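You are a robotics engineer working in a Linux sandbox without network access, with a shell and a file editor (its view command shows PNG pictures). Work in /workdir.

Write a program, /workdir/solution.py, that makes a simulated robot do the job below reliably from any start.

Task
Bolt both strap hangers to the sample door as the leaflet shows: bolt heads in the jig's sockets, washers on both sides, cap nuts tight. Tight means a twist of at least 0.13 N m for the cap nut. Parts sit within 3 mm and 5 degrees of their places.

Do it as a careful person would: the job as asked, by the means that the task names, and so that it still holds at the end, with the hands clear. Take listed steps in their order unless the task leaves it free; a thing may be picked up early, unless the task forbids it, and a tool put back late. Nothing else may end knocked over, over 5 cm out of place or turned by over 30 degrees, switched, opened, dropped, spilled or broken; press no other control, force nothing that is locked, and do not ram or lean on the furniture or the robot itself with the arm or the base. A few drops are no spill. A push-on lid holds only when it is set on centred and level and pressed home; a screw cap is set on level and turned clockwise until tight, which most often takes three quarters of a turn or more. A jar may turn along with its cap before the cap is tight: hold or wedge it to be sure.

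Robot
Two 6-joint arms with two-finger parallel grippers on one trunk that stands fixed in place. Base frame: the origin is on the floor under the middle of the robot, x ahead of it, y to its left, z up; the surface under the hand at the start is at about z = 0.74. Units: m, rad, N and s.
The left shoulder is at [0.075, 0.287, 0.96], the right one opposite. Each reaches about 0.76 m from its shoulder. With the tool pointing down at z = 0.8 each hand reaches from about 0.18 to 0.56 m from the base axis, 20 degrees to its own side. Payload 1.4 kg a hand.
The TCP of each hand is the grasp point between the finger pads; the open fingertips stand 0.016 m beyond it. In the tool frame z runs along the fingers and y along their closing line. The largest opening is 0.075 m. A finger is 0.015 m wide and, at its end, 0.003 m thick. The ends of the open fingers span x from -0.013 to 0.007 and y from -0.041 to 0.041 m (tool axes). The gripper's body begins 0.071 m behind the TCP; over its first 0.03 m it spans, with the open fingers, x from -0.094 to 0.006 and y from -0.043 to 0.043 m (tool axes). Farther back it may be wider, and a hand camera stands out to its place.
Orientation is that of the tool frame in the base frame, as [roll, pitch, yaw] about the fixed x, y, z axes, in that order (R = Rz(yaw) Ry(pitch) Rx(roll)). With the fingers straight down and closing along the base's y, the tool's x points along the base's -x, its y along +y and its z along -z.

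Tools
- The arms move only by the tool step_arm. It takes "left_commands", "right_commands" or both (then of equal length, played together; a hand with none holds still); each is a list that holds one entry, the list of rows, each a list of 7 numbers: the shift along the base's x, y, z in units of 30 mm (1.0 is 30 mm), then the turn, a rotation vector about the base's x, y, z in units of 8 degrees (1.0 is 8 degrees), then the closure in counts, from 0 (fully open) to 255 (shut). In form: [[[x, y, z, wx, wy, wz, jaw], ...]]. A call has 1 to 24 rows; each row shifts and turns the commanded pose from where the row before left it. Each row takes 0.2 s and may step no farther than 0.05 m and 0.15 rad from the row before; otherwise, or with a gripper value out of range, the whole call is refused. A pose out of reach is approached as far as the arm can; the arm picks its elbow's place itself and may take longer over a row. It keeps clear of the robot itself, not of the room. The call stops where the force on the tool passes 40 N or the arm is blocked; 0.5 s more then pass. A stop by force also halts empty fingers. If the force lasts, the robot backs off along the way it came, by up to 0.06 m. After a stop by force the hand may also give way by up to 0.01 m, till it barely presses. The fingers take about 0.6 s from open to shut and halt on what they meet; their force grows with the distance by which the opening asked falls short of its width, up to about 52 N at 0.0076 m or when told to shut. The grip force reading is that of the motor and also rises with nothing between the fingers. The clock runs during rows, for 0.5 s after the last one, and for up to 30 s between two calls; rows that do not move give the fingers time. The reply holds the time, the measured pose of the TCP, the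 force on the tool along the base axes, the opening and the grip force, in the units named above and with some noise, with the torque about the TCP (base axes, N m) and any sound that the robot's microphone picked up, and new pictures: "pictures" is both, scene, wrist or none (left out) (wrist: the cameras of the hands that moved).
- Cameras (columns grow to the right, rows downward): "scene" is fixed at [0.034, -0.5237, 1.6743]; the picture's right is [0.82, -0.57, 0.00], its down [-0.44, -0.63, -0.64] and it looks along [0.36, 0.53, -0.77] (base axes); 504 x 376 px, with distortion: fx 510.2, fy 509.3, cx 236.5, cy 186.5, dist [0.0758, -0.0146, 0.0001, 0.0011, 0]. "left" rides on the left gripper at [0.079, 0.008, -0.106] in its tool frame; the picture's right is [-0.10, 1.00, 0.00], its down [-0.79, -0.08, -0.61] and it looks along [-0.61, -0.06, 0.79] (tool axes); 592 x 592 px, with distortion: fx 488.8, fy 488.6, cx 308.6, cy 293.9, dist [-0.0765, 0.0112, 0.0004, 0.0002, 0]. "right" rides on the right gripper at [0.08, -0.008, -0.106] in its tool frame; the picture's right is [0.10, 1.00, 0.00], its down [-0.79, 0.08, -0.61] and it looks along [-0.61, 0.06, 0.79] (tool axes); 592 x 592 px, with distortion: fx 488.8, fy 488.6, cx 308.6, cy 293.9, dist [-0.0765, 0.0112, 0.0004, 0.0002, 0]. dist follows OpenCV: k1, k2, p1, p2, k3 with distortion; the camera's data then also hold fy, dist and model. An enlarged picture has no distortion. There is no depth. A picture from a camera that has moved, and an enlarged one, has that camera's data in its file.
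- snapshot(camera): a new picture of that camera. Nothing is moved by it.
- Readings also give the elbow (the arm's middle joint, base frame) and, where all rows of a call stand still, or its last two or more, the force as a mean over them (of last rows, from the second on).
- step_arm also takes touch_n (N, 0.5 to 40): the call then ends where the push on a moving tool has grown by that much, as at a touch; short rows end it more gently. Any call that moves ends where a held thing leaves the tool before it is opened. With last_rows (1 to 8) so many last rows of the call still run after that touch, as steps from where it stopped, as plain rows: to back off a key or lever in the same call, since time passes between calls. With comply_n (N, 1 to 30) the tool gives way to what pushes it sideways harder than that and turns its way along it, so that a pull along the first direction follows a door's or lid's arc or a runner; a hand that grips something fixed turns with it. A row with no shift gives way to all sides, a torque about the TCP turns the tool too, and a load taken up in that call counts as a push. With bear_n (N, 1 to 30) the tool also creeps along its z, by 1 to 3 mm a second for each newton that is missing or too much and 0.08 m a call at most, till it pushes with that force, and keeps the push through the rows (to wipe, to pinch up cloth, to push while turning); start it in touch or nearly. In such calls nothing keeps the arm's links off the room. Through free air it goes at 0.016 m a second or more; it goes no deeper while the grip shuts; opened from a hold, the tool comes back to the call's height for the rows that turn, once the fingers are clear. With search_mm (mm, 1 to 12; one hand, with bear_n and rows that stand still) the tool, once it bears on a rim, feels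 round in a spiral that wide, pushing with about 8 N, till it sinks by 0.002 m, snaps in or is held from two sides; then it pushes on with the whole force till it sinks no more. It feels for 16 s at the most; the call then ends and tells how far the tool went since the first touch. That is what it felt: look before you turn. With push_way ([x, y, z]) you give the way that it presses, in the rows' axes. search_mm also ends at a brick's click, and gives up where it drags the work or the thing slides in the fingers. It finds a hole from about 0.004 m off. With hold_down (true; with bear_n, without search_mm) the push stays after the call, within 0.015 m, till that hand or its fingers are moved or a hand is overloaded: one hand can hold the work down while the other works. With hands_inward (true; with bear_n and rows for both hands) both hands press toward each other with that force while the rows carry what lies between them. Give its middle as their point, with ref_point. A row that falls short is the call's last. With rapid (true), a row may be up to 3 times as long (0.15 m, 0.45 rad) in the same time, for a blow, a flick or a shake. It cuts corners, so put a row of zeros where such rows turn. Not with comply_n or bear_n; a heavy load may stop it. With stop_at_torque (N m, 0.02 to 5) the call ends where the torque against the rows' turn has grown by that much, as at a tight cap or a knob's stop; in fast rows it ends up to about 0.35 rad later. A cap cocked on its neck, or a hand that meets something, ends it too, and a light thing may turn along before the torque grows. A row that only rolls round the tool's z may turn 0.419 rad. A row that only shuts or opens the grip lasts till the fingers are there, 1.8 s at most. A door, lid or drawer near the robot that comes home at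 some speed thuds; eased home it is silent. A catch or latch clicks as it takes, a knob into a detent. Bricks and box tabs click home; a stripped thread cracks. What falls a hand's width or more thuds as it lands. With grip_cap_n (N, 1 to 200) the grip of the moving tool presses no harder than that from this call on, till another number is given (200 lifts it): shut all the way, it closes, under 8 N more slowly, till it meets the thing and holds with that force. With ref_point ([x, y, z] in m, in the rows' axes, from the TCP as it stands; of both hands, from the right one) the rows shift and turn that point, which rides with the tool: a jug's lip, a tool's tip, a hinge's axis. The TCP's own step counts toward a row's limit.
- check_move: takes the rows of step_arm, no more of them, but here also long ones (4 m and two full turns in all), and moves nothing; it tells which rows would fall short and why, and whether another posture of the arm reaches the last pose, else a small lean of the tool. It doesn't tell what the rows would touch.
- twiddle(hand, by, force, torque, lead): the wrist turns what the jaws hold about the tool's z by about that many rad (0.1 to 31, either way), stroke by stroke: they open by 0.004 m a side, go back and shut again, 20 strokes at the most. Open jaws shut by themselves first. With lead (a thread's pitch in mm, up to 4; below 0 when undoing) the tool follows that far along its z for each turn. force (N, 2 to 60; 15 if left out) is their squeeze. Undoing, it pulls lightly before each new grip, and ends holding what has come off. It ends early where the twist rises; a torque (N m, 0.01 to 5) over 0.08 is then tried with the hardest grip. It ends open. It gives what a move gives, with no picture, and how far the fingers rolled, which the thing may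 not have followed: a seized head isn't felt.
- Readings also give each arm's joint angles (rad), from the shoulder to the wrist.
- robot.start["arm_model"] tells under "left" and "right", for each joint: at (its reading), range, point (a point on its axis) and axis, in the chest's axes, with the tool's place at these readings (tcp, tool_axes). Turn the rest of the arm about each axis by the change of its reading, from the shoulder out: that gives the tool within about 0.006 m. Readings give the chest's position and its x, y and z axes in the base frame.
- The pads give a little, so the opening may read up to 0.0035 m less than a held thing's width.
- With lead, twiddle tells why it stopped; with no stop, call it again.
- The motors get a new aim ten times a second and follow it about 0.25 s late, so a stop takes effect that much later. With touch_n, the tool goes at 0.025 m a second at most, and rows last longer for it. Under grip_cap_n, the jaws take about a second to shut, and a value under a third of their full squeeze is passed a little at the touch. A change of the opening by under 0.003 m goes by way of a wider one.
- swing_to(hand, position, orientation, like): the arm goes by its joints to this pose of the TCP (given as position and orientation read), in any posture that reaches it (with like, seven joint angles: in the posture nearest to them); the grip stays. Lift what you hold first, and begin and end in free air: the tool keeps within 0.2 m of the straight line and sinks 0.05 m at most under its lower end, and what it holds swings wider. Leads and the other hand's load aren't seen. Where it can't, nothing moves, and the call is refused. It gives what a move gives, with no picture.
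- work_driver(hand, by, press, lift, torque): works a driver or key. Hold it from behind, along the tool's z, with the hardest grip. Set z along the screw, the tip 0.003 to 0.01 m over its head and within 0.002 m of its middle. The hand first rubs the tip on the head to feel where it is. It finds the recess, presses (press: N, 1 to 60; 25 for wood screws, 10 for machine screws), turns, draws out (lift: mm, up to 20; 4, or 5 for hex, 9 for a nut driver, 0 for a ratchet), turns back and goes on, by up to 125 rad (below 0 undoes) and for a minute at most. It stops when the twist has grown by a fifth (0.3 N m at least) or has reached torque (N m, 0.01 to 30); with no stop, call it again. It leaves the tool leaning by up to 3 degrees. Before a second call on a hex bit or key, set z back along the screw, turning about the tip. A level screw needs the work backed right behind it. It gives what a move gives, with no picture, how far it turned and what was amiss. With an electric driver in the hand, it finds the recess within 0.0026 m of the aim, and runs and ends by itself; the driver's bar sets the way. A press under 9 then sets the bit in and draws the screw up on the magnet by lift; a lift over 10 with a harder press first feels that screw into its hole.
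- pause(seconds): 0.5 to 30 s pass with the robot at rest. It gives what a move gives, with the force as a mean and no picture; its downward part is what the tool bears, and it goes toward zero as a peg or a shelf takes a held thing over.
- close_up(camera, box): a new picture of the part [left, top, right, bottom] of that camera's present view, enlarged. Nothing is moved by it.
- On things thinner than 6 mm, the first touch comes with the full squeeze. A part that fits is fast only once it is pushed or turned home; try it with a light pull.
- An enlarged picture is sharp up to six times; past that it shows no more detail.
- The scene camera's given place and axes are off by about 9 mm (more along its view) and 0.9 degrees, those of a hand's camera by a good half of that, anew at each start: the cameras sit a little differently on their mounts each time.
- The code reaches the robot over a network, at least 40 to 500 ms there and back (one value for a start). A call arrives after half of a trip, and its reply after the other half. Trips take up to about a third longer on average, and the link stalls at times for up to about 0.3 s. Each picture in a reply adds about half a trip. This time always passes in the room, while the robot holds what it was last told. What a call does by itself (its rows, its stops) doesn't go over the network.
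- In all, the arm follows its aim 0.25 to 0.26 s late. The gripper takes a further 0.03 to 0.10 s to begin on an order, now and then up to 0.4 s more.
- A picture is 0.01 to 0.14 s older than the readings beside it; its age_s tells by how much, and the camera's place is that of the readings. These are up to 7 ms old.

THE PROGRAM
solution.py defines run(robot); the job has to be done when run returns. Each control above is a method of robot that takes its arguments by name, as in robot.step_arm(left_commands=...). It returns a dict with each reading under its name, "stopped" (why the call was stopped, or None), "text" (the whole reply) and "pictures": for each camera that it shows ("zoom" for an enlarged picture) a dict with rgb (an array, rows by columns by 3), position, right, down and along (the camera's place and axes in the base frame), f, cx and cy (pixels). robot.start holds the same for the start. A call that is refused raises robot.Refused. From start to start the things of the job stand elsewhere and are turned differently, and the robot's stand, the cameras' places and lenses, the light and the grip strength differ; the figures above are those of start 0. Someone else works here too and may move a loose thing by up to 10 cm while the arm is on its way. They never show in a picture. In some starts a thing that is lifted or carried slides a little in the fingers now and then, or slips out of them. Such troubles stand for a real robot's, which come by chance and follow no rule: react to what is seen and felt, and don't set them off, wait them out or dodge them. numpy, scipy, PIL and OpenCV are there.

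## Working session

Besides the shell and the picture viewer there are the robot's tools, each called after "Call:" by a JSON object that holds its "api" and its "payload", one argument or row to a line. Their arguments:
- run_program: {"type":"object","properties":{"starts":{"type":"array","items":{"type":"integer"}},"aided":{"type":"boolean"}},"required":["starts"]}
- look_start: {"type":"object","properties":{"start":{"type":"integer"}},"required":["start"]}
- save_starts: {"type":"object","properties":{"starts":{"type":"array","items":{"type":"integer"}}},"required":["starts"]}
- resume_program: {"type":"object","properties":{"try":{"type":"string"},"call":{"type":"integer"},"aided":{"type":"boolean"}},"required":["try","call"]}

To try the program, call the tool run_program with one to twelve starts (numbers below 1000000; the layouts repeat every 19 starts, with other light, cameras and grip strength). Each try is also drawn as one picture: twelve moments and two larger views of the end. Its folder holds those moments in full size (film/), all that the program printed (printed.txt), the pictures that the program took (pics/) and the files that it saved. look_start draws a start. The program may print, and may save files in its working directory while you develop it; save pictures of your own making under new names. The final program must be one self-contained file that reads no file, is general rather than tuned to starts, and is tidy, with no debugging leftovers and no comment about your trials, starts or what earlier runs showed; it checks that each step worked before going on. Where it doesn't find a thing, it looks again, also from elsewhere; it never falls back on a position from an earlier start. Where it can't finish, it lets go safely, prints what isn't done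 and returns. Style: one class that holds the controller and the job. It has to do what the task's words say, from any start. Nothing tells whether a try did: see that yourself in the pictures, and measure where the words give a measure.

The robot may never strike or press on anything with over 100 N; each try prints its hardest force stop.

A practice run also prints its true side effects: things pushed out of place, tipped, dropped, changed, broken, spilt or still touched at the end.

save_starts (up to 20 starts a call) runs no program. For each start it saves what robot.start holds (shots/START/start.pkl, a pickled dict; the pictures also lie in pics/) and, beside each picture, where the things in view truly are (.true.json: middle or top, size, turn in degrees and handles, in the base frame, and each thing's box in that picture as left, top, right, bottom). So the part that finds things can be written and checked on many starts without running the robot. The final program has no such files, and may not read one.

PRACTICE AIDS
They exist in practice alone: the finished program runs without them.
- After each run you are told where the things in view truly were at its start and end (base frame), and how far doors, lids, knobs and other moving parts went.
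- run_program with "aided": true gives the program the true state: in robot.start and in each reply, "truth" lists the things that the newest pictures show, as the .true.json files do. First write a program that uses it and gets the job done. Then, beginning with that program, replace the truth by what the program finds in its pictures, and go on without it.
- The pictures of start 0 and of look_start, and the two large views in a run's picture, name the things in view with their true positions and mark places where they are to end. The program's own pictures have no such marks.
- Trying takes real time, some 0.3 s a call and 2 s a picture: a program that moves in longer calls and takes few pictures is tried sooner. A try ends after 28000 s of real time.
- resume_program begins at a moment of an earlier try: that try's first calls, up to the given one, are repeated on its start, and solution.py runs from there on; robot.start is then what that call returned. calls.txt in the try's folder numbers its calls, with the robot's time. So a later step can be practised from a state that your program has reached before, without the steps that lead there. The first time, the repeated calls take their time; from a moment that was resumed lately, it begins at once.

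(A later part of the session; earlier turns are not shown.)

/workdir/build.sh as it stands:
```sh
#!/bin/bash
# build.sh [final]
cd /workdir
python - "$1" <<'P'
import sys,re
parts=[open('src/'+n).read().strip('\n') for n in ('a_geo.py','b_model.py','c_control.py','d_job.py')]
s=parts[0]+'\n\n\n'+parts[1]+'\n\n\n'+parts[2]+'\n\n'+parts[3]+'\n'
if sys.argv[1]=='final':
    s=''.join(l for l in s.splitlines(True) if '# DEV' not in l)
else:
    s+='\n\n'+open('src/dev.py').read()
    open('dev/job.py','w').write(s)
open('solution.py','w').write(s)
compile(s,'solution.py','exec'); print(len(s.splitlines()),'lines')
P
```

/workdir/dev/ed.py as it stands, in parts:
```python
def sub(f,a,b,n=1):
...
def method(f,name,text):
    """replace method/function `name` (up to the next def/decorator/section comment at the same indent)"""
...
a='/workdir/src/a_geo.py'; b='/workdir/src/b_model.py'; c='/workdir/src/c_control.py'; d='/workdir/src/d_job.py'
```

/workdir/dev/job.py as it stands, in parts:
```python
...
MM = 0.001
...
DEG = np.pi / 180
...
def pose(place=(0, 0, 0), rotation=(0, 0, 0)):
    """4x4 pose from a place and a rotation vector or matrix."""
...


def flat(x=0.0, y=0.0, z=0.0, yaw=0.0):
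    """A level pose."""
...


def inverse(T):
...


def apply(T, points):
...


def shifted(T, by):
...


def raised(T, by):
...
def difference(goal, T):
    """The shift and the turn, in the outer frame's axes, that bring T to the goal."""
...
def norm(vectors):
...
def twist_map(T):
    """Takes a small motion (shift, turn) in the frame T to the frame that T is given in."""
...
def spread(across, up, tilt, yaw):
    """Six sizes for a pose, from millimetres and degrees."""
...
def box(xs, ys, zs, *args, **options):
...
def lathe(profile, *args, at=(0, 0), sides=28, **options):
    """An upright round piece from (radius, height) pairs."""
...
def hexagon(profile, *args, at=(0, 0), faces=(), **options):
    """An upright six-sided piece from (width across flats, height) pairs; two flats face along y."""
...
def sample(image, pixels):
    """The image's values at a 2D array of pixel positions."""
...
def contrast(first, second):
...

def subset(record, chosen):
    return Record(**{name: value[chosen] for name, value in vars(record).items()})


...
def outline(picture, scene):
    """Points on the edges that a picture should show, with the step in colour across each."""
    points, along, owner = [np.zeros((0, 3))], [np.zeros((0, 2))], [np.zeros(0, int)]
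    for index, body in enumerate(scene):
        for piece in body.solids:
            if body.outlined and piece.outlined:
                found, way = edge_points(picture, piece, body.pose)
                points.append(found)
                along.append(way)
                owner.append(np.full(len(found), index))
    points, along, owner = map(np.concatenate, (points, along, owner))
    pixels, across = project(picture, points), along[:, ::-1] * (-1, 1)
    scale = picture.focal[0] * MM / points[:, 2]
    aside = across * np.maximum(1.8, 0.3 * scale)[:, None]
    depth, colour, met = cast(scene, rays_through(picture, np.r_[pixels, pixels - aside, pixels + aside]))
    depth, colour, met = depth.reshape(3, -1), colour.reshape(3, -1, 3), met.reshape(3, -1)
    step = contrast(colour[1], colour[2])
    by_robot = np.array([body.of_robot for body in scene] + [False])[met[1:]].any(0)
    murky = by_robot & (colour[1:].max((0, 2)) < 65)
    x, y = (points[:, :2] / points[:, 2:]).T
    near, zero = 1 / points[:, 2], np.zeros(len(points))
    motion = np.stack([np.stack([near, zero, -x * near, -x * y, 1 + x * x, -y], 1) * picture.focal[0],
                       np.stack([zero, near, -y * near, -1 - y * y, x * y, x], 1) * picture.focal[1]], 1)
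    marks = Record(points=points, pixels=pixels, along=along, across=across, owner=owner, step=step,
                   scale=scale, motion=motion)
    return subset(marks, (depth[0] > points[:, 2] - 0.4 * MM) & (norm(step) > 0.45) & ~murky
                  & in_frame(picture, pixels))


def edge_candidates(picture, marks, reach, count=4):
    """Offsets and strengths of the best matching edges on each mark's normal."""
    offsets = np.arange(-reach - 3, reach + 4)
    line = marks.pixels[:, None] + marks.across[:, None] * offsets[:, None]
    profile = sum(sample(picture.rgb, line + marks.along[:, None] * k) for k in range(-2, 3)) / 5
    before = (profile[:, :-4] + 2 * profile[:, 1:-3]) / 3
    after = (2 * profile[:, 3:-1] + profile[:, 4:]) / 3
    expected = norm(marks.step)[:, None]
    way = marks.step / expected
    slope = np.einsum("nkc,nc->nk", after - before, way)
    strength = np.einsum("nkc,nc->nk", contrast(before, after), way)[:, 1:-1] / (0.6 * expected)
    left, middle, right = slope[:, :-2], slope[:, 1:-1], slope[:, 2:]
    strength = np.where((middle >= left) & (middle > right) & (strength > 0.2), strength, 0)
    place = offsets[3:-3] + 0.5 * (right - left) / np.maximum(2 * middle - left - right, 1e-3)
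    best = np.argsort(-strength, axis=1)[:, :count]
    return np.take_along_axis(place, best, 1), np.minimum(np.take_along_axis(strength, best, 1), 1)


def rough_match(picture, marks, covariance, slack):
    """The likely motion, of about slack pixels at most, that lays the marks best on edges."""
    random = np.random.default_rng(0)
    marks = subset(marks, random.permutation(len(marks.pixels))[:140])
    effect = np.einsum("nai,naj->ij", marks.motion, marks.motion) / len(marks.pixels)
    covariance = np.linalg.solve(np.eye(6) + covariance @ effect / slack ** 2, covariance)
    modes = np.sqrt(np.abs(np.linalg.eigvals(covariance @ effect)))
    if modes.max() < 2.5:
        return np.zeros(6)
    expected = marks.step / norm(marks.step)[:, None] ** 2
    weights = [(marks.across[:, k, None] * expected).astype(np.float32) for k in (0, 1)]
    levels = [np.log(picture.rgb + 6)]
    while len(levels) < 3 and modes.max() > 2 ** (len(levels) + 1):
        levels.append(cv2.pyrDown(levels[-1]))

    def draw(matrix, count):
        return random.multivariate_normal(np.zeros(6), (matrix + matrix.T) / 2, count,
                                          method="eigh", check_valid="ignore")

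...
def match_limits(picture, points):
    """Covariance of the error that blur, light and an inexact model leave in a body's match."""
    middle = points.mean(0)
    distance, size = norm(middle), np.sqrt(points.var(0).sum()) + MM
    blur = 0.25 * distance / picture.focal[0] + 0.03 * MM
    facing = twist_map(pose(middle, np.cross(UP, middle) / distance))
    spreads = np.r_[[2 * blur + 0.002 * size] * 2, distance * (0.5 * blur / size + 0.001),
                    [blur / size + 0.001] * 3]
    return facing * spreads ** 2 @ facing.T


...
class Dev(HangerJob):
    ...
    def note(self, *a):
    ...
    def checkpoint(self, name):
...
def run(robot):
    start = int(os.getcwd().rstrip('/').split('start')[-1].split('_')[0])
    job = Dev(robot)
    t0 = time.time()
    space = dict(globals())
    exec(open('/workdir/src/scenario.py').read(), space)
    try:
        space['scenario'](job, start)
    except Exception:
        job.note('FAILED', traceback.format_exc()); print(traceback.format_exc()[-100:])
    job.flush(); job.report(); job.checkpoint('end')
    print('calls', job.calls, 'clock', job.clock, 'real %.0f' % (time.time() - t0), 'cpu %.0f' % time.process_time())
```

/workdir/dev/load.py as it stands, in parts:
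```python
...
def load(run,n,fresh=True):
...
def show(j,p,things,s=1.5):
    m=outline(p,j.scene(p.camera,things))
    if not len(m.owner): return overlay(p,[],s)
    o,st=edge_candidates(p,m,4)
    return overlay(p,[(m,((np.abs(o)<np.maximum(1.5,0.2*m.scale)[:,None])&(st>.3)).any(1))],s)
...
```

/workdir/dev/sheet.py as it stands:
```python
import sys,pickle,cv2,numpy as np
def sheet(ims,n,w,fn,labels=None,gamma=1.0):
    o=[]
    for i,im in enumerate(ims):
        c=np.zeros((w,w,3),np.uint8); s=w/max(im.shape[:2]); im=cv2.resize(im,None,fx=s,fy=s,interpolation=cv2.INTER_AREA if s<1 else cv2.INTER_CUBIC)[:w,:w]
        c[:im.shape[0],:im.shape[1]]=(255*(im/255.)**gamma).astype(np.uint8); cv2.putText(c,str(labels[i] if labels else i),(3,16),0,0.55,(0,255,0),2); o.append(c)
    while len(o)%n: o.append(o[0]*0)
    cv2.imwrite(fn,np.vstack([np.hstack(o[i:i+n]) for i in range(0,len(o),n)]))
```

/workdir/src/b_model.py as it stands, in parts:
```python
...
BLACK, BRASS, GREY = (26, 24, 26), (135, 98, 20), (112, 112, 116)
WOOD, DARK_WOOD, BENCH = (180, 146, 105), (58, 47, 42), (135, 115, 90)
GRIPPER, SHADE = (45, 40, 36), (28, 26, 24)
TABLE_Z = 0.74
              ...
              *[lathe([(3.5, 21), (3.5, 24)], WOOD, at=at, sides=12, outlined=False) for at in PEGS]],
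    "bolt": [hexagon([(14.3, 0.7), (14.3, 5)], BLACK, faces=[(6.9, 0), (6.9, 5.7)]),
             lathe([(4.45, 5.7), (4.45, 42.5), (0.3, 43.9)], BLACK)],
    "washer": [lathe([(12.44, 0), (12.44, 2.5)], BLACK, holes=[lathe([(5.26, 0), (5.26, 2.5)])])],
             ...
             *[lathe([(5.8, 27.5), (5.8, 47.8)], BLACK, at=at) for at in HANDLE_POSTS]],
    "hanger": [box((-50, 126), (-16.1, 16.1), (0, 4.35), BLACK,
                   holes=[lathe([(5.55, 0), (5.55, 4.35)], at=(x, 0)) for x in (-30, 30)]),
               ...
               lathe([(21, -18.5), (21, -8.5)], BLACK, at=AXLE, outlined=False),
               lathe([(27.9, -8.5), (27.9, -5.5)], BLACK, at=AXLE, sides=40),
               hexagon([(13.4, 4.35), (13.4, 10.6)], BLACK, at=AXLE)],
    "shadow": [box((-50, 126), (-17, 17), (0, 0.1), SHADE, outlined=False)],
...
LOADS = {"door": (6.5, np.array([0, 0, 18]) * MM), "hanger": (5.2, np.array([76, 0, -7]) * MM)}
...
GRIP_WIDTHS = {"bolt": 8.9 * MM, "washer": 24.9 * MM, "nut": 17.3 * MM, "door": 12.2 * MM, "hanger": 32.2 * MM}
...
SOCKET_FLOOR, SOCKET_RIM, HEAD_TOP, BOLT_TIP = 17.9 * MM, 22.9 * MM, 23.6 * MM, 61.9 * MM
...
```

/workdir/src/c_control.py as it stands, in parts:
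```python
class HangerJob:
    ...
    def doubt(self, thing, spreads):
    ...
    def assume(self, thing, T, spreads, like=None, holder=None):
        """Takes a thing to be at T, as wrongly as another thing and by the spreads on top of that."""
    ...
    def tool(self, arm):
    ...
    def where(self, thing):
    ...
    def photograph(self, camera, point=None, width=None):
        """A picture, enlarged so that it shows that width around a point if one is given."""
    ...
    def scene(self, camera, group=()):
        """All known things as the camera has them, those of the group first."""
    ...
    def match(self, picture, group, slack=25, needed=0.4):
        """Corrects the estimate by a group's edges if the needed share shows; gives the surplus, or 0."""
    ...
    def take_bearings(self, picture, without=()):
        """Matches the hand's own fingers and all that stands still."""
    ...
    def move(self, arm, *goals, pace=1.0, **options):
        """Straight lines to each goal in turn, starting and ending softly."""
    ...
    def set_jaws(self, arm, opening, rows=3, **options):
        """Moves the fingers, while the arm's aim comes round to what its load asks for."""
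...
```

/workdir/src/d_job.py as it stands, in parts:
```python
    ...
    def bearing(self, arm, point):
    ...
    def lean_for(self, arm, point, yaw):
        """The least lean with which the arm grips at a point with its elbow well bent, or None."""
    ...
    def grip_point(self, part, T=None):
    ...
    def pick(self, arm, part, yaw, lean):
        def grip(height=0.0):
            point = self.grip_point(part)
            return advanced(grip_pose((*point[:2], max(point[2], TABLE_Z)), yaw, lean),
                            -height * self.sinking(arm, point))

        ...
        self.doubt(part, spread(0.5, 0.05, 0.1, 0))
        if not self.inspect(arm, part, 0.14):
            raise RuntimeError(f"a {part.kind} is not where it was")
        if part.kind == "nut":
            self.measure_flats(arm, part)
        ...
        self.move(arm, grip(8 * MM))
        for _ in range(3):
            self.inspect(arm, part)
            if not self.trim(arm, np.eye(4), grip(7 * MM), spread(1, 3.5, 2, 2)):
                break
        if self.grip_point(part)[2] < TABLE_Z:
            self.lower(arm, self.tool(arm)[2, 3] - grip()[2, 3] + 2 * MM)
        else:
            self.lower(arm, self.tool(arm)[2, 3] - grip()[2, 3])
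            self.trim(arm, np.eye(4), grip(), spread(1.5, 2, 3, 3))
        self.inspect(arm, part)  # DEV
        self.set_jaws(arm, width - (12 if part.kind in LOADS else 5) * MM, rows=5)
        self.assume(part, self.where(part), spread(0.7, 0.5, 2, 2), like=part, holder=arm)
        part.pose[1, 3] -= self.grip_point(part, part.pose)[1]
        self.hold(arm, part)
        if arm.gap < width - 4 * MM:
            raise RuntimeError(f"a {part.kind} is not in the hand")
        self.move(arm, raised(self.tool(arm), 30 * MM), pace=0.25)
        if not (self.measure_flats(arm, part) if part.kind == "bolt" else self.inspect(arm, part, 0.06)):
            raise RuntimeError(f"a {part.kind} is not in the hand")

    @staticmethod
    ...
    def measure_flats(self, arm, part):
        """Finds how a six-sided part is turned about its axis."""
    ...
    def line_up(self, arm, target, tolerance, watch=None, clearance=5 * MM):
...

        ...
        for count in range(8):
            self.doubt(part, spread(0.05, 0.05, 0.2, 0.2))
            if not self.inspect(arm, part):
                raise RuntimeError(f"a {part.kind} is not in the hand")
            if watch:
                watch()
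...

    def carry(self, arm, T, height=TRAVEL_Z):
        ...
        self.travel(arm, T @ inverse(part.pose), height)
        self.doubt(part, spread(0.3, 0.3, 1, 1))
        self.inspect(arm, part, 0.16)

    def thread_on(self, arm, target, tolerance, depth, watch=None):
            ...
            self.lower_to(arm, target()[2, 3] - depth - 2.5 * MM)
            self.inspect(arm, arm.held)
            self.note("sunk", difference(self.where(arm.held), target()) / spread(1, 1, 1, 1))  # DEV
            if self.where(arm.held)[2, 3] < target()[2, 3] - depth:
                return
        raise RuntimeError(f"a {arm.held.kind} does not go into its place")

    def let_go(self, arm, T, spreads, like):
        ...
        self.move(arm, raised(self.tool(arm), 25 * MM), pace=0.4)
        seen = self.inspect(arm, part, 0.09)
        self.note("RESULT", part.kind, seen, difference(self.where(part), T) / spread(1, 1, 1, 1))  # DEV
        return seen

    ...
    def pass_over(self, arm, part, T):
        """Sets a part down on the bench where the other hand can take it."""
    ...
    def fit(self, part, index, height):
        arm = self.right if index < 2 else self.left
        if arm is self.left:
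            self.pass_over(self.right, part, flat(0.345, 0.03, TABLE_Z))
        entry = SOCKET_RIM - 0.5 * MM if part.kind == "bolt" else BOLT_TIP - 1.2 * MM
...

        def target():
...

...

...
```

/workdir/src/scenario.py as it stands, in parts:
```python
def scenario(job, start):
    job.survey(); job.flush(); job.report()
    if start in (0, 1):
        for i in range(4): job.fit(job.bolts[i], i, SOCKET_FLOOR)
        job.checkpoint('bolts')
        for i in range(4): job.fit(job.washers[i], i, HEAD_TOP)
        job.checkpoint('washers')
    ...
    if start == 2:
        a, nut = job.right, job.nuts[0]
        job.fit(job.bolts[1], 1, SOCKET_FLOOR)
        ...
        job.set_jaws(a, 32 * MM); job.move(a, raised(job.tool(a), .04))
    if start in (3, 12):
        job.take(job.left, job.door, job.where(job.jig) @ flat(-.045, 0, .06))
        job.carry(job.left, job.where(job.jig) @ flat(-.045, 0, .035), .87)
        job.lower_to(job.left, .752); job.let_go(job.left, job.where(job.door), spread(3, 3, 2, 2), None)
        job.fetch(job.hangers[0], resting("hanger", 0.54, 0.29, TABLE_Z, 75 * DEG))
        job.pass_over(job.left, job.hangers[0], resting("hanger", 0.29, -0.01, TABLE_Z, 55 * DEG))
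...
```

```bash
cd /workdir && cat > tmp/e.py <<'P'
import sys; sys.path.insert(0,'dev')
from ed import *
sub(b,'''    "bolt": [hexagon([(14.3, 0.7), (14.3, 5)], BLACK, faces=[(6.9, 0), (6.9, 5.7)]),
             lathe([(4.45, 5.7), (4.45, 42.5), (0.3, 43.9)], BLACK)],''','''    "bolt": [hexagon([(14.3, 0.9), (14.3, 4.9)], BLACK, faces=[(7.14, 0), (7.14, 5.8)]),
             lathe([(4.62, 5.8), (4.45, 42.5), (2.45, 43.55), (0.3, 44)], BLACK)],''')
sub(a,'distance * (0.5 * blur / size + 0.001),','distance * (blur / size * (0.5 + 20 * MM / size) + 0.001),')
sub(a,'''def subset(record''','''def warmth(colour):
    return np.log((colour[..., 0] + 12) / (colour[..., 2] + 12))


def subset(record''')
sub(a,"scale=scale, motion=motion)","warming=warmth(colour[2]) - warmth(colour[1]), scale=scale, motion=motion)")
method(a,'edge_candidates','''
def edge_candidates(picture, marks, reach, count=4):
    """Offsets and strengths of the best matching edges on each mark's normal.

    Black parts may shine as brightly as the wood beside them, so the step in warmth counts too.
    """
    offsets = np.arange(-reach - 3, reach + 4)
    line = marks.pixels[:, None] + marks.across[:, None] * offsets[:, None]
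    profile = sum(sample(picture.rgb, line + marks.along[:, None] * k) for k in range(-2, 3)) / 5
    before = (profile[:, :-4] + 2 * profile[:, 1:-3]) / 3
    after = (2 * profile[:, 3:-1] + profile[:, 4:]) / 3
    by_step = np.einsum("nkc,nc->nk", contrast(before, after), marks.step / (0.6 * norm(marks.step)[:, None] ** 2))
    by_warmth = (warmth(after) - warmth(before)) * (np.sign(marks.warming) * (np.abs(marks.warming) > 0.2))[:, None]
    strength = np.maximum(by_step, np.minimum(5 * (by_warmth - 0.04), 0.7))[:, 1:-1]
    slope = norm(after - before)
    left, middle, right = slope[:, :-2], slope[:, 1:-1], slope[:, 2:]
    strength = np.where((middle >= left) & (middle > right) & (strength > 0.2), strength, 0)
    place = offsets[3:-3] + 0.5 * (right - left) / np.maximum(2 * middle - left - right, 1e-3)
    best = np.argsort(-strength, axis=1)[:, :count]
    return np.take_along_axis(place, best, 1), np.minimum(np.take_along_axis(strength, best, 1), 1)
''')
P
python tmp/e.py && ./build.sh && cat > dev/t4.py <<'P'
from load import *
ims=[]
for run,n in (('014_start12',59),('014_start12',61)):
    j,p=load(run,n); h=j.hangers[0]
    j.take_bearings(p,[h]); T=j.where(h); j.doubt(h,spread(1,1,1,1)); print(j.match(p,[h]),p.weights.mean(), difference(j.where(h),T)/spread(1,1,1,1))
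    ims.append(show(j,p,[h]))
sheet(ims,2,800,'/workdir/tmp/a.png',['']*8)
P
python dev/t4.py; cat dev/t3.py | head -30
```

```text
1453 lines
3.5036437492573747 0.4239975599264204 [-2.11 -2.47 -0.29  0.44 -0.61  0.44]
11.078129209310138 0.4612051337530947 [ 1.34 -2.22 -0.19 -0.17 -1.41  2.26]
import sys; sys.path.insert(0,'dev')
from load import *
class R: start=pickle.load(open('shots/0/start.pkl','rb'))
j=HangerJob(R); a=j.left
on_strap = pose((0, 11 * MM, 0), np.array([[-1, 0, 0], [0, 0, -1], [0, -1, 0.0]]))
def pinch(at, back=0.0,t=20):
    return shifted(at @ pose(np.array([40, 0, 2.2]) * MM, (t * DEG, 0, 0)) @ on_strap, back * at[:3, 1])
J.LOWEST[3]=-2
for x in (.5,.53,.56,.58):
  for yaw in (55,65,75,85):
    y=.285
    T=resting('hanger',x,y,.74,yaw*DEG); q0=np.array([.2,1,2.2,-1.2,.3,-1.2])
    q=j.solve(a,pinch(T),q0); q2=j.solve(a,pinch(T,.04),q0)
    G=grip_pose(apply(T,(.045,0,-.0025)),yaw*DEG,39*DEG); G2=grip_pose(apply(T,(.045,0,-.0025)),yaw*DEG,15*DEG)
    print(x,yaw,'j4 %.2f %.2f'%(q[3],q2[3]),'wrist y %.3f'%chain(a.base,q2)[1][4][1,3],'q3 %.2f %.2f'%(j.elbow_at(a,G),j.elbow_at(a,G2)),'cam',((G@a.camera.mount)[:3,3]*1000).round())
print()
for x,y in ((.33,0),(.35,0),(.35,.03)):
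  for yaw in (0,20,60,75,90,105):
    T=resting('hanger',x,y,.74,yaw*DEG); q0=np.array([-.8,1,2.2,-1.2,0,-1.5])
    q=j.solve(a,pinch(T),q0); q2=j.solve(a,pinch(T,.04),q0)
    print(x,y,yaw,q,q2,chain(a.base,q2)[1][4][:3,3])
```

View /workdir/tmp/a.png

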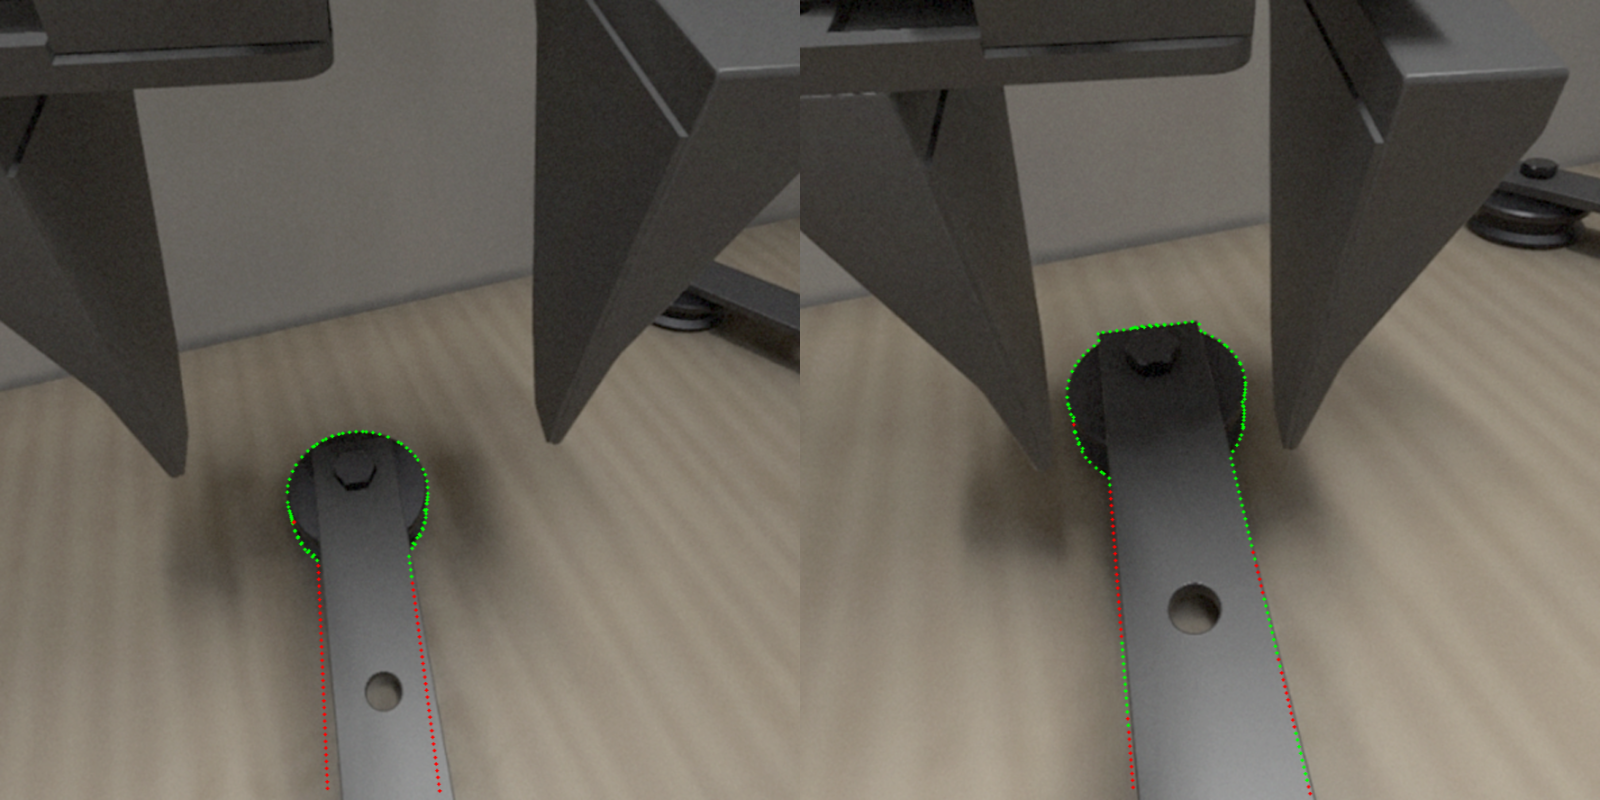

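```bash
cd /workdir && cat > dev/t4.py <<'P'
from load import *
np.set_printoptions(precision=0,linewidth=220)
j,p=load('014_start12',61); h=j.hangers[0]
j.take_bearings(p,[h]); T=j.where(h); j.doubt(h,spread(1,1,1,1)); j.match(p,[h])
m=outline(p,j.scene(p.camera,[h]))
i=np.flatnonzero(m.pixels[:,1]<200)[::9]; m=subset(m,i)
line=m.pixels[:,None]+m.across[:,None]*np.arange(-8,9)[:,None]
prof=sum(sample(p.rgb,line+m.along[:,None]*k) for k in range(-2,3))/5
for q,pr in zip(m.pixels,prof): print(q,pr[:,1],(100*warmth(pr)))
P
python dev/t4.py
```

```text
[260. 198.] [40. 39. 37. 35. 34. 34. 34. 36. 43. 52. 55. 53. 53. 54. 56. 56. 55.] [22. 22. 20. 21. 20. 19. 16. 11.  4.  3.  1.  1.  1.  0. -0.  0.  2.]
[249. 153.] [81. 82. 81. 82. 83. 83. 72. 59. 63. 72. 73. 72. 72. 72. 73. 72. 72.] [23. 23. 22. 22. 21. 19. 16. 11.  5.  1.  1.  2.  1. -0. -0. -0. -1.]
[239. 108.] [93. 92. 92. 93. 92. 89. 73. 68. 79. 85. 86. 86. 87. 88. 88. 88. 88.] [23. 23. 23. 22. 21. 20. 17.  9.  2.  1. -0. -1. -1. -1. -1. -1. -0.]
[228.  64.] [105. 105. 105. 107. 106.  92.  75.  80.  96. 101. 101. 101. 102. 101. 101. 102. 103.] [22. 21. 20. 20. 19. 17. 12.  5.  1. -1. -0. -0. -0. -1. -0.  0.  0.]
[217.  19.] [112. 111. 112. 113. 107.  86.  77.  97. 114. 115. 114. 113. 113. 113. 114. 115. 114.] [20. 20. 20. 19. 17. 15.  9.  2. -0. -1. -0.  0.  0.  0. -0. -1. -1.]
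[347.  34.] [73. 73. 73. 71. 69. 68. 68. 69. 69. 67. 57. 44. 56. 70. 72. 73. 74.] [23. 24. 22. 22. 21. 21. 22. 22. 21. 19. 17. 13.  5.  1.  0. -0. -1.]
[350.  80.] [74. 72. 70. 69. 69. 69. 69. 69. 68. 62. 50. 47. 58. 67. 68. 69. 69.] [25. 24. 24. 24. 23. 22. 21. 20. 20. 19. 16. 10.  3.  0.  0.  0.  0.]
[354. 126.] [61. 60. 60. 59. 57. 55. 55. 55. 53. 49. 42. 45. 54. 56. 58. 59. 57.] [21. 21. 21. 20. 20. 21. 20. 19. 19. 17. 13.  6.  2. -0. -1.  1.  0.]
[358. 172.] [41. 39. 37. 34. 30. 29. 28. 27. 28. 28. 30. 37. 41. 41. 42. 42. 42.] [22. 19. 19. 20. 21. 21. 22. 22. 20. 16.  9.  2.  1.  2.  2.  1.  0.]
```

```bash
cd /workdir && cat > tmp/e.py <<'P'
import sys; sys.path.insert(0,'dev')
from ed import *
method(a,'edge_candidates','''
def edge_candidates(picture, marks, reach, count=4):
    """Offsets and strengths of the best matching edges on each mark's normal.

    Black parts may shine as brightly as the wood beside them, so the step in warmth counts too.
    """
    offsets = np.arange(-reach - 3, reach + 4)
    line = marks.pixels[:, None] + marks.across[:, None] * offsets[:, None]
    profile = sum(sample(picture.rgb, line + marks.along[:, None] * k) for k in range(-2, 3)) / 5
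    before = (profile[:, :-4] + 2 * profile[:, 1:-3]) / 3
    after = (2 * profile[:, 3:-1] + profile[:, 4:]) / 3
    by_step = np.einsum("nkc,nc->nk", contrast(before, after), marks.step / (0.6 * norm(marks.step)[:, None] ** 2))
    warming = (warmth(after[:, 2:]) - warmth(before[:, :-2])) * np.trunc(np.clip(marks.warming / 0.2, -1, 1))[:, None]
    strength = np.maximum(by_step[:, 1:-1], 0) + np.clip(6 * (warming - 0.05), 0, 0.55)
    slope = norm(after - before)
    left, middle, right = slope[:, :-2], slope[:, 1:-1], slope[:, 2:]
    strength = np.where((middle >= left) & (middle > right) & (strength > 0.2), strength, 0)
    place = offsets[3:-3] + 0.5 * (right - left) / np.maximum(2 * middle - left - right, 1e-3)
    best = np.argsort(-strength, axis=1)[:, :count]
    return np.take_along_axis(place, best, 1), np.minimum(np.take_along_axis(strength, best, 1), 1)
''')
P
python tmp/e.py && ./build.sh && cat > dev/t4.py <<'P'
from load import *
ims=[]
for run,n in (('014_start12',59),('014_start12',61)):
    j,p=load(run,n); h=j.hangers[0]
    j.take_bearings(p,[h]); T=j.where(h); j.doubt(h,spread(1,1,1,1)); print(j.match(p,[h]),p.weights.mean(), difference(j.where(h),T)/spread(1,1,1,1))
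    ims.append(show(j,p,[h]))
j,p=load('014_start12',29); h=j.door; T=j.where(h); j.doubt(h,spread(1,3,1,.5)); print(j.match(p,[h]),p.weights.mean(), difference(j.where(h),T)/spread(1,1,1,1))
ims.append(show(j,p,[h]))
sheet(ims,3,600,'/workdir/tmp/a.png',['']*8)
P
python dev/t4.py
```

```text
1453 lines
3.5912252598003604 0.42529031873098844 [-2.07 -2.54 -0.34  0.45 -0.65  0.47]
42.63320729772694 0.6368511516540386 [ 1.38 -2.46 -0.4  -0.07 -1.54  2.32]
54.43858036597198 0.7319425632071462 [ 0.93 -0.09 -6.82  0.11 -0.14  0.06]
```

View /workdir/tmp/a.png

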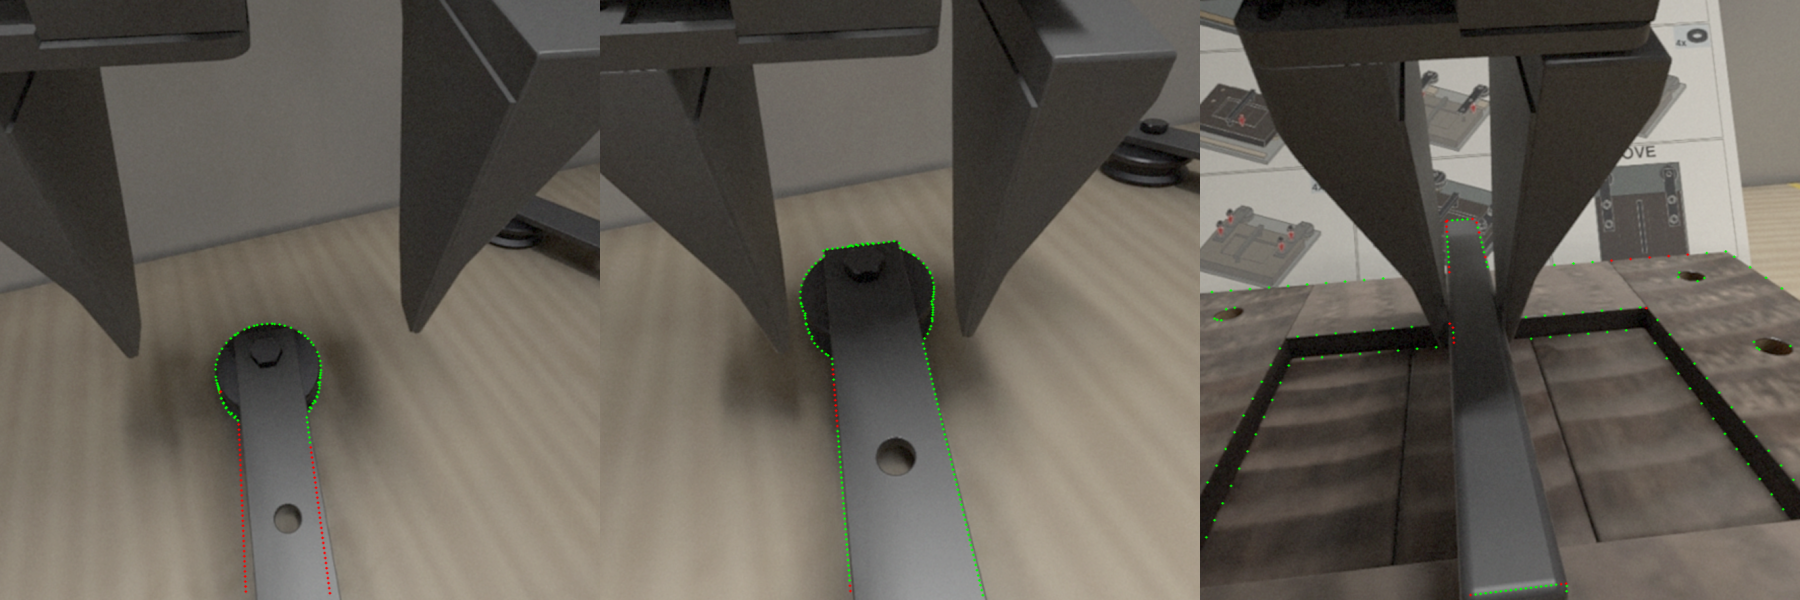

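```bash
cd /workdir && cat > tmp/e.py <<'P'
import sys; sys.path.insert(0,'dev')
from ed import *
sub(a,"warming=warmth(colour[2]) - warmth(colour[1]), scale=scale, motion=motion)","warming=np.trunc(np.clip((warmth(colour[2]) - warmth(colour[1])) / 0.2, -1, 1)),\n                   scale=scale, motion=motion)")
sub(a,"* np.trunc(np.clip(marks.warming / 0.2, -1, 1))[:, None]","* marks.warming[:, None]")
sub(a,"expected = marks.step / norm(marks.step)[:, None] ** 2\n","expected = marks.step / norm(marks.step)[:, None] ** 2 + np.outer(marks.warming, (1.2, 0, -1.2))\n")
sub(b,"GRIPPER, SHADE = (45, 40, 36), (28, 26, 24)","GRIPPER, SHADE, STRAP = (45, 40, 36), (28, 26, 24), (48, 47, 50)")
sub(b,"box((-50, 126), (-16.1, 16.1), (0, 4.35), BLACK,","box((-50, 126), (-16.1, 16.1), (0, 4.35), STRAP,")
sub(b,"lathe([(27.9, -8.5), (27.9, -5.5)], BLACK,","lathe([(27.9, -8.5), (27.9, -5.5)], STRAP,")
sub(b,"hexagon([(13.4, 4.35), (13.4, 10.6)], BLACK,","hexagon([(13.4, 4.35), (13.4, 10.6)], STRAP,")
method(c,'doubt','''
    def doubt(self, thing, spreads, pivot=(0, 0, 0)):
        about = twist_map(pose(pivot))
        self.covariance[thing.slot, thing.slot] += about * spreads ** 2 @ about.T
''')
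sub(d,'''        self.inspect(arm, part)  # DEV
        self.set_jaws(arm, width - (12 if part.kind in LOADS else 5) * MM, rows=5)
        self.assume(part, self.where(part), spread(0.7, 0.5, 2, 2), like=part, holder=arm)
''','''        self.set_jaws(arm, width - (12 if part.kind in LOADS else 5) * MM, rows=5)
        self.assume(part, self.where(part), spread(0.7, 0.15, 1.5, 2), like=part, holder=arm)
''')
sub(d,'''        self.move(arm, raised(self.tool(arm), 30 * MM), pace=0.25)
        if not (self.measure_flats(arm, part) if part.kind == "bolt" else self.inspect(arm, part, 0.06)):
            raise RuntimeError(f"a {part.kind} is not in the hand")
''','''        self.inspect(arm, part)
        self.move(arm, raised(self.tool(arm), 30 * MM), pace=0.25)
        if part.kind == "bolt":
            self.doubt(part, spread(0.05, 2, 0.3, 0))
            self.measure_flats(arm, part)

    def check_hold(self, arm, width=0.075):
        """Sees where the held part is; it may have slid down in the fingers, or out of them."""
        part = arm.held
        picture = self.portray(arm, part, width)
        self.take_bearings(picture)
        for spreads, slack in ((spread(0.05, 1.5, 0.3, 0.2), 25), (spread(0.5, 5, 4, 2), 60)):
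            self.doubt(part, spreads, self.grip_point(part, np.eye(4)))
            if arm.gap > GRIP_WIDTHS[part.kind] - 4 * MM and self.match(picture, [part], slack):
                return
        raise RuntimeError(f"a {part.kind} is not in the hand")
''')
method(d,'inspect','''
    def portray(self, arm, part, width):
        middle = apply(self.where(part), part.solids[-1].middle * 0.6)
        return self.photograph(arm.camera, middle, None if part.kind in LOADS else width)

    def inspect(self, arm, part, width=0.075):
        picture = self.portray(arm, part, width)
        self.take_bearings(picture, [part])
        return self.match(picture, [part])
''')
sub(d,'''            self.doubt(part, spread(0.05, 0.05, 0.2, 0.2))
            if not self.inspect(arm, part):
                raise RuntimeError(f"a {part.kind} is not in the hand")
''','''            self.check_hold(arm)
''')
sub(d,'''        self.doubt(part, spread(0.3, 0.3, 1, 1))
        self.inspect(arm, part, 0.16)
''','''        self.check_hold(arm, 0.16)
''')
sub(d,'''            self.inspect(arm, arm.held)
            self.note("sunk", difference(self.where(arm.held), target()) / spread(1, 1, 1, 1))  # DEV
            if self.where(arm.held)[2, 3] < target()[2, 3] - depth:
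                return
''','''            self.check_hold(arm)
            T = self.where(arm.held)
            self.note("sunk", difference(T, target()) / spread(1, 1, 1, 1))  # DEV
            height = T[2, 3] - target()[2, 3]
            if height < -depth:
                return
            if not watch:
                # One camera tells distance poorly; the height at which the part caught tells it better.
                sight = T[:3, 3] - self.where(arm.camera)[:3, 3]
                shift = -sight / sight[2] * np.clip(0.7 * height, -MM, MM)
                arm.held.pose = inverse(self.tool(arm)) @ shifted(T, shift)
''')
sub(d,'''        seen = self.inspect(arm, part, 0.09)
        self.note("RESULT", part.kind, seen, difference(self.where(part), T) / spread(1, 1, 1, 1))  # DEV''','''        T0 = inverse(self.where(self.jig)) @ T  # DEV
        seen = self.inspect(arm, part, 0.09)
        self.note("RESULT", part.kind, seen > 0, difference(inverse(self.where(self.jig)) @ self.where(part), T0) / spread(1, 1, 1, 1))  # DEV''')
sub(d,'''        if arm is self.left:
            self.pass_over(self.right, part, flat(0.345, 0.03, TABLE_Z))''','''        point = self.grip_point(part)
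        if (self.lean_for(arm, point, self.bearing(arm, point) + 30 * DEG * (part.kind == "nut")) or 9) > 37 * DEG:
            self.pass_over(self.right, part, flat(0.345, 0.03, TABLE_Z))''')
s='src/scenario.py'
sub(s,'''    if start in (0, 1):
        for i in range(4): job.fit(job.bolts[i], i, SOCKET_FLOOR)
        job.checkpoint('bolts')
        for i in range(4): job.fit(job.washers[i], i, HEAD_TOP)''','''    for parts in (job.bolts, job.washers, job.nuts):
        parts.sort(key=lambda p: -norm(p.pose[:2, 3] - job.left.base[:2, 3]))
    job.washers = [job.washers[i] for i in (0, 1, 6, 7, 2, 3, 4, 5)]
    if start in (0, 1):
        for i in range(4): job.fit(job.bolts[i], i, SOCKET_FLOOR)
        job.checkpoint('bolts')
        for i in range(4): job.fit(job.washers[i], i, HEAD_TOP)''')
sub(s,"a, nut = job.right, job.nuts[0]","a, nut = job.right, job.nuts[3]")
sub(s,'''    if start in (3, 12):
''','''    if start in (3, 12):
        job.pass_over(job.right, job.washers[0], flat(0.345, 0.03, TABLE_Z))
        try: job.pass_over(job.left, job.washers[0], flat(0.32, 0.15, TABLE_Z))
        except RuntimeError as e: job.note('FAILED', e); job.washers[0].pose = job.washers[0].holder = job.left.held = None
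''')
P
python tmp/e.py && ./build.sh && python dev/t4.py && timeout 500 python dev/mock.py 0 2>&1 | tail -5; grep -E "PICK|RESULT|FAILED|Error" tmp/m_start0/log.txt | cut -c1-150
```

```text
1477 lines
59.32143709866354 0.6907913583267821 [ 2.04 -1.57  0.71 -0.7  -0.66  2.63]
82.6040643116167 0.7399344210354596 [ 2.18 -1.64  0.66 -0.7  -1.69  2.61]
54.30847250054427 0.7311492225642944 [ 0.93 -0.09 -6.82  0.11 -0.14  0.06]
calls 478 clock 708.7000000000163 real 172 cpu 298
15 23s PICK right bolt [ 602.29 -278.38  748.02] [2, 36]
35 49s RESULT bolt True [-0.02 -0.03 -0.    0.07 -0.06  0.67]
35 49s PICK right bolt [ 595.32 -231.06  748.03] [7, 27]
53 74s RESULT bolt True [-0.03  0.02  0.    0.04 -0.05 -1.44]
53 74s PICK right bolt [ 587.76 -183.65  748.07] [12, 24]
69 96s RESULT bolt True [ 0.02 -0.04 -0.    0.04 -0.04  0.26]
69 96s PICK left bolt [341.28  23.62 740.  ] [-44, 30]
88 126s RESULT bolt True [-0.01 -0.   -0.   -0.01  0.   -2.57]
88 126s PICK right bolt [ 580.11 -136.09  748.15] [17, 27]
105 153s RESULT bolt True [-0.01 -0.03 -0.    0.01 -0.01  0.54]
105 153s PICK left bolt [340.3   25.04 740.  ] [-44, 15]
124 182s RESULT bolt True [-0.02  0.02  0.   -0.   -0.03  1.69]
124 182s PICK right washer [ 544.32 -287.9   760.98] [1, 33]
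144 211s RESULT washer True [ 0.01  0.05  0.02 -0.2   0.28  0.  ]
144 211s PICK right washer [ 489.61 -296.94  760.91] [0, 27]
161 235s RESULT washer True [ 0.01  0.    0.02 -0.31  0.43  0.01]
161 235s PICK right washer [ 520.82 -145.5   761.09] [19, 15]
176 257s RESULT washer True [ 0.01 -0.01  0.01 -0.    0.03 -0.  ]
176 257s PICK left washer [341.85  23.1  740.  ] [-44, 27]
194 286s RESULT washer True [-0.02 -0.02  0.01 -0.01  0.46  0.  ]
194 286s PICK left washer [ 466.46 -154.69  761.07] [-48, 36]
211 311s RESULT washer True [-0.01 -0.01  0.01  0.01  0.24 -0.  ]
211 311s PICK left door [400.13 347.96 739.99] [1, 27]
252 356s RESULT door True [ 0.   -0.01  0.01 -0.01  0.02 -0.03]
277 396s PICK left hanger [539.42 290.17 748.41] [75, 15]
294 423s RESULT hanger True [-0.02 -0.05  0.02  0.   -0.   -0.01]
294 423s PICK right hanger [284.38  -4.74 748.17] [55, 48]
323 468s RESULT hanger True [ 0.18  0.02 -0.03 -0.04 -0.01 -0.02]
347 511s PICK left hanger [539.47 290.03 748.39] [75, 39]
375 551s RESULT hanger True [ 0.14 -0.02 -0.04  0.1  -0.02 -0.02]
376 551s PICK right washer [ 536.51 -239.78  761.08] [7, 36]
394 579s RESULT washer True [-0.01 -0.01  0.    0.01  0.1  -0.  ]
394 579s PICK right washer [ 482.56 -248.63  761.  ] [7, 27]
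411 602s RESULT washer True [-0.02 -0.    0.   -0.08  0.01  0.  ]
411 602s PICK right washer [ 528.54 -191.77  761.1 ] [13, 15]
426 625s RESULT washer True [-0.   -0.01  0.   -0.01  0.01  0.38]
426 625s PICK left washer [341.62  23.51 740.  ] [-44, 30]
444 654s RESULT washer True [-0.01 -0.    0.01  0.1   0.22 -0.  ]
444 654s PICK right washer [ 474.31 -201.47  761.03] [13, 15]
460 680s RESULT washer True [-0.   -0.01  0.   -0.    0.   -0.11]
460 680s PICK left washer [340.33  24.65 740.  ] [-44, 15]
478 709s RESULT washer True [-0.02  0.02  0.01  0.27  0.38  0.  ]
```

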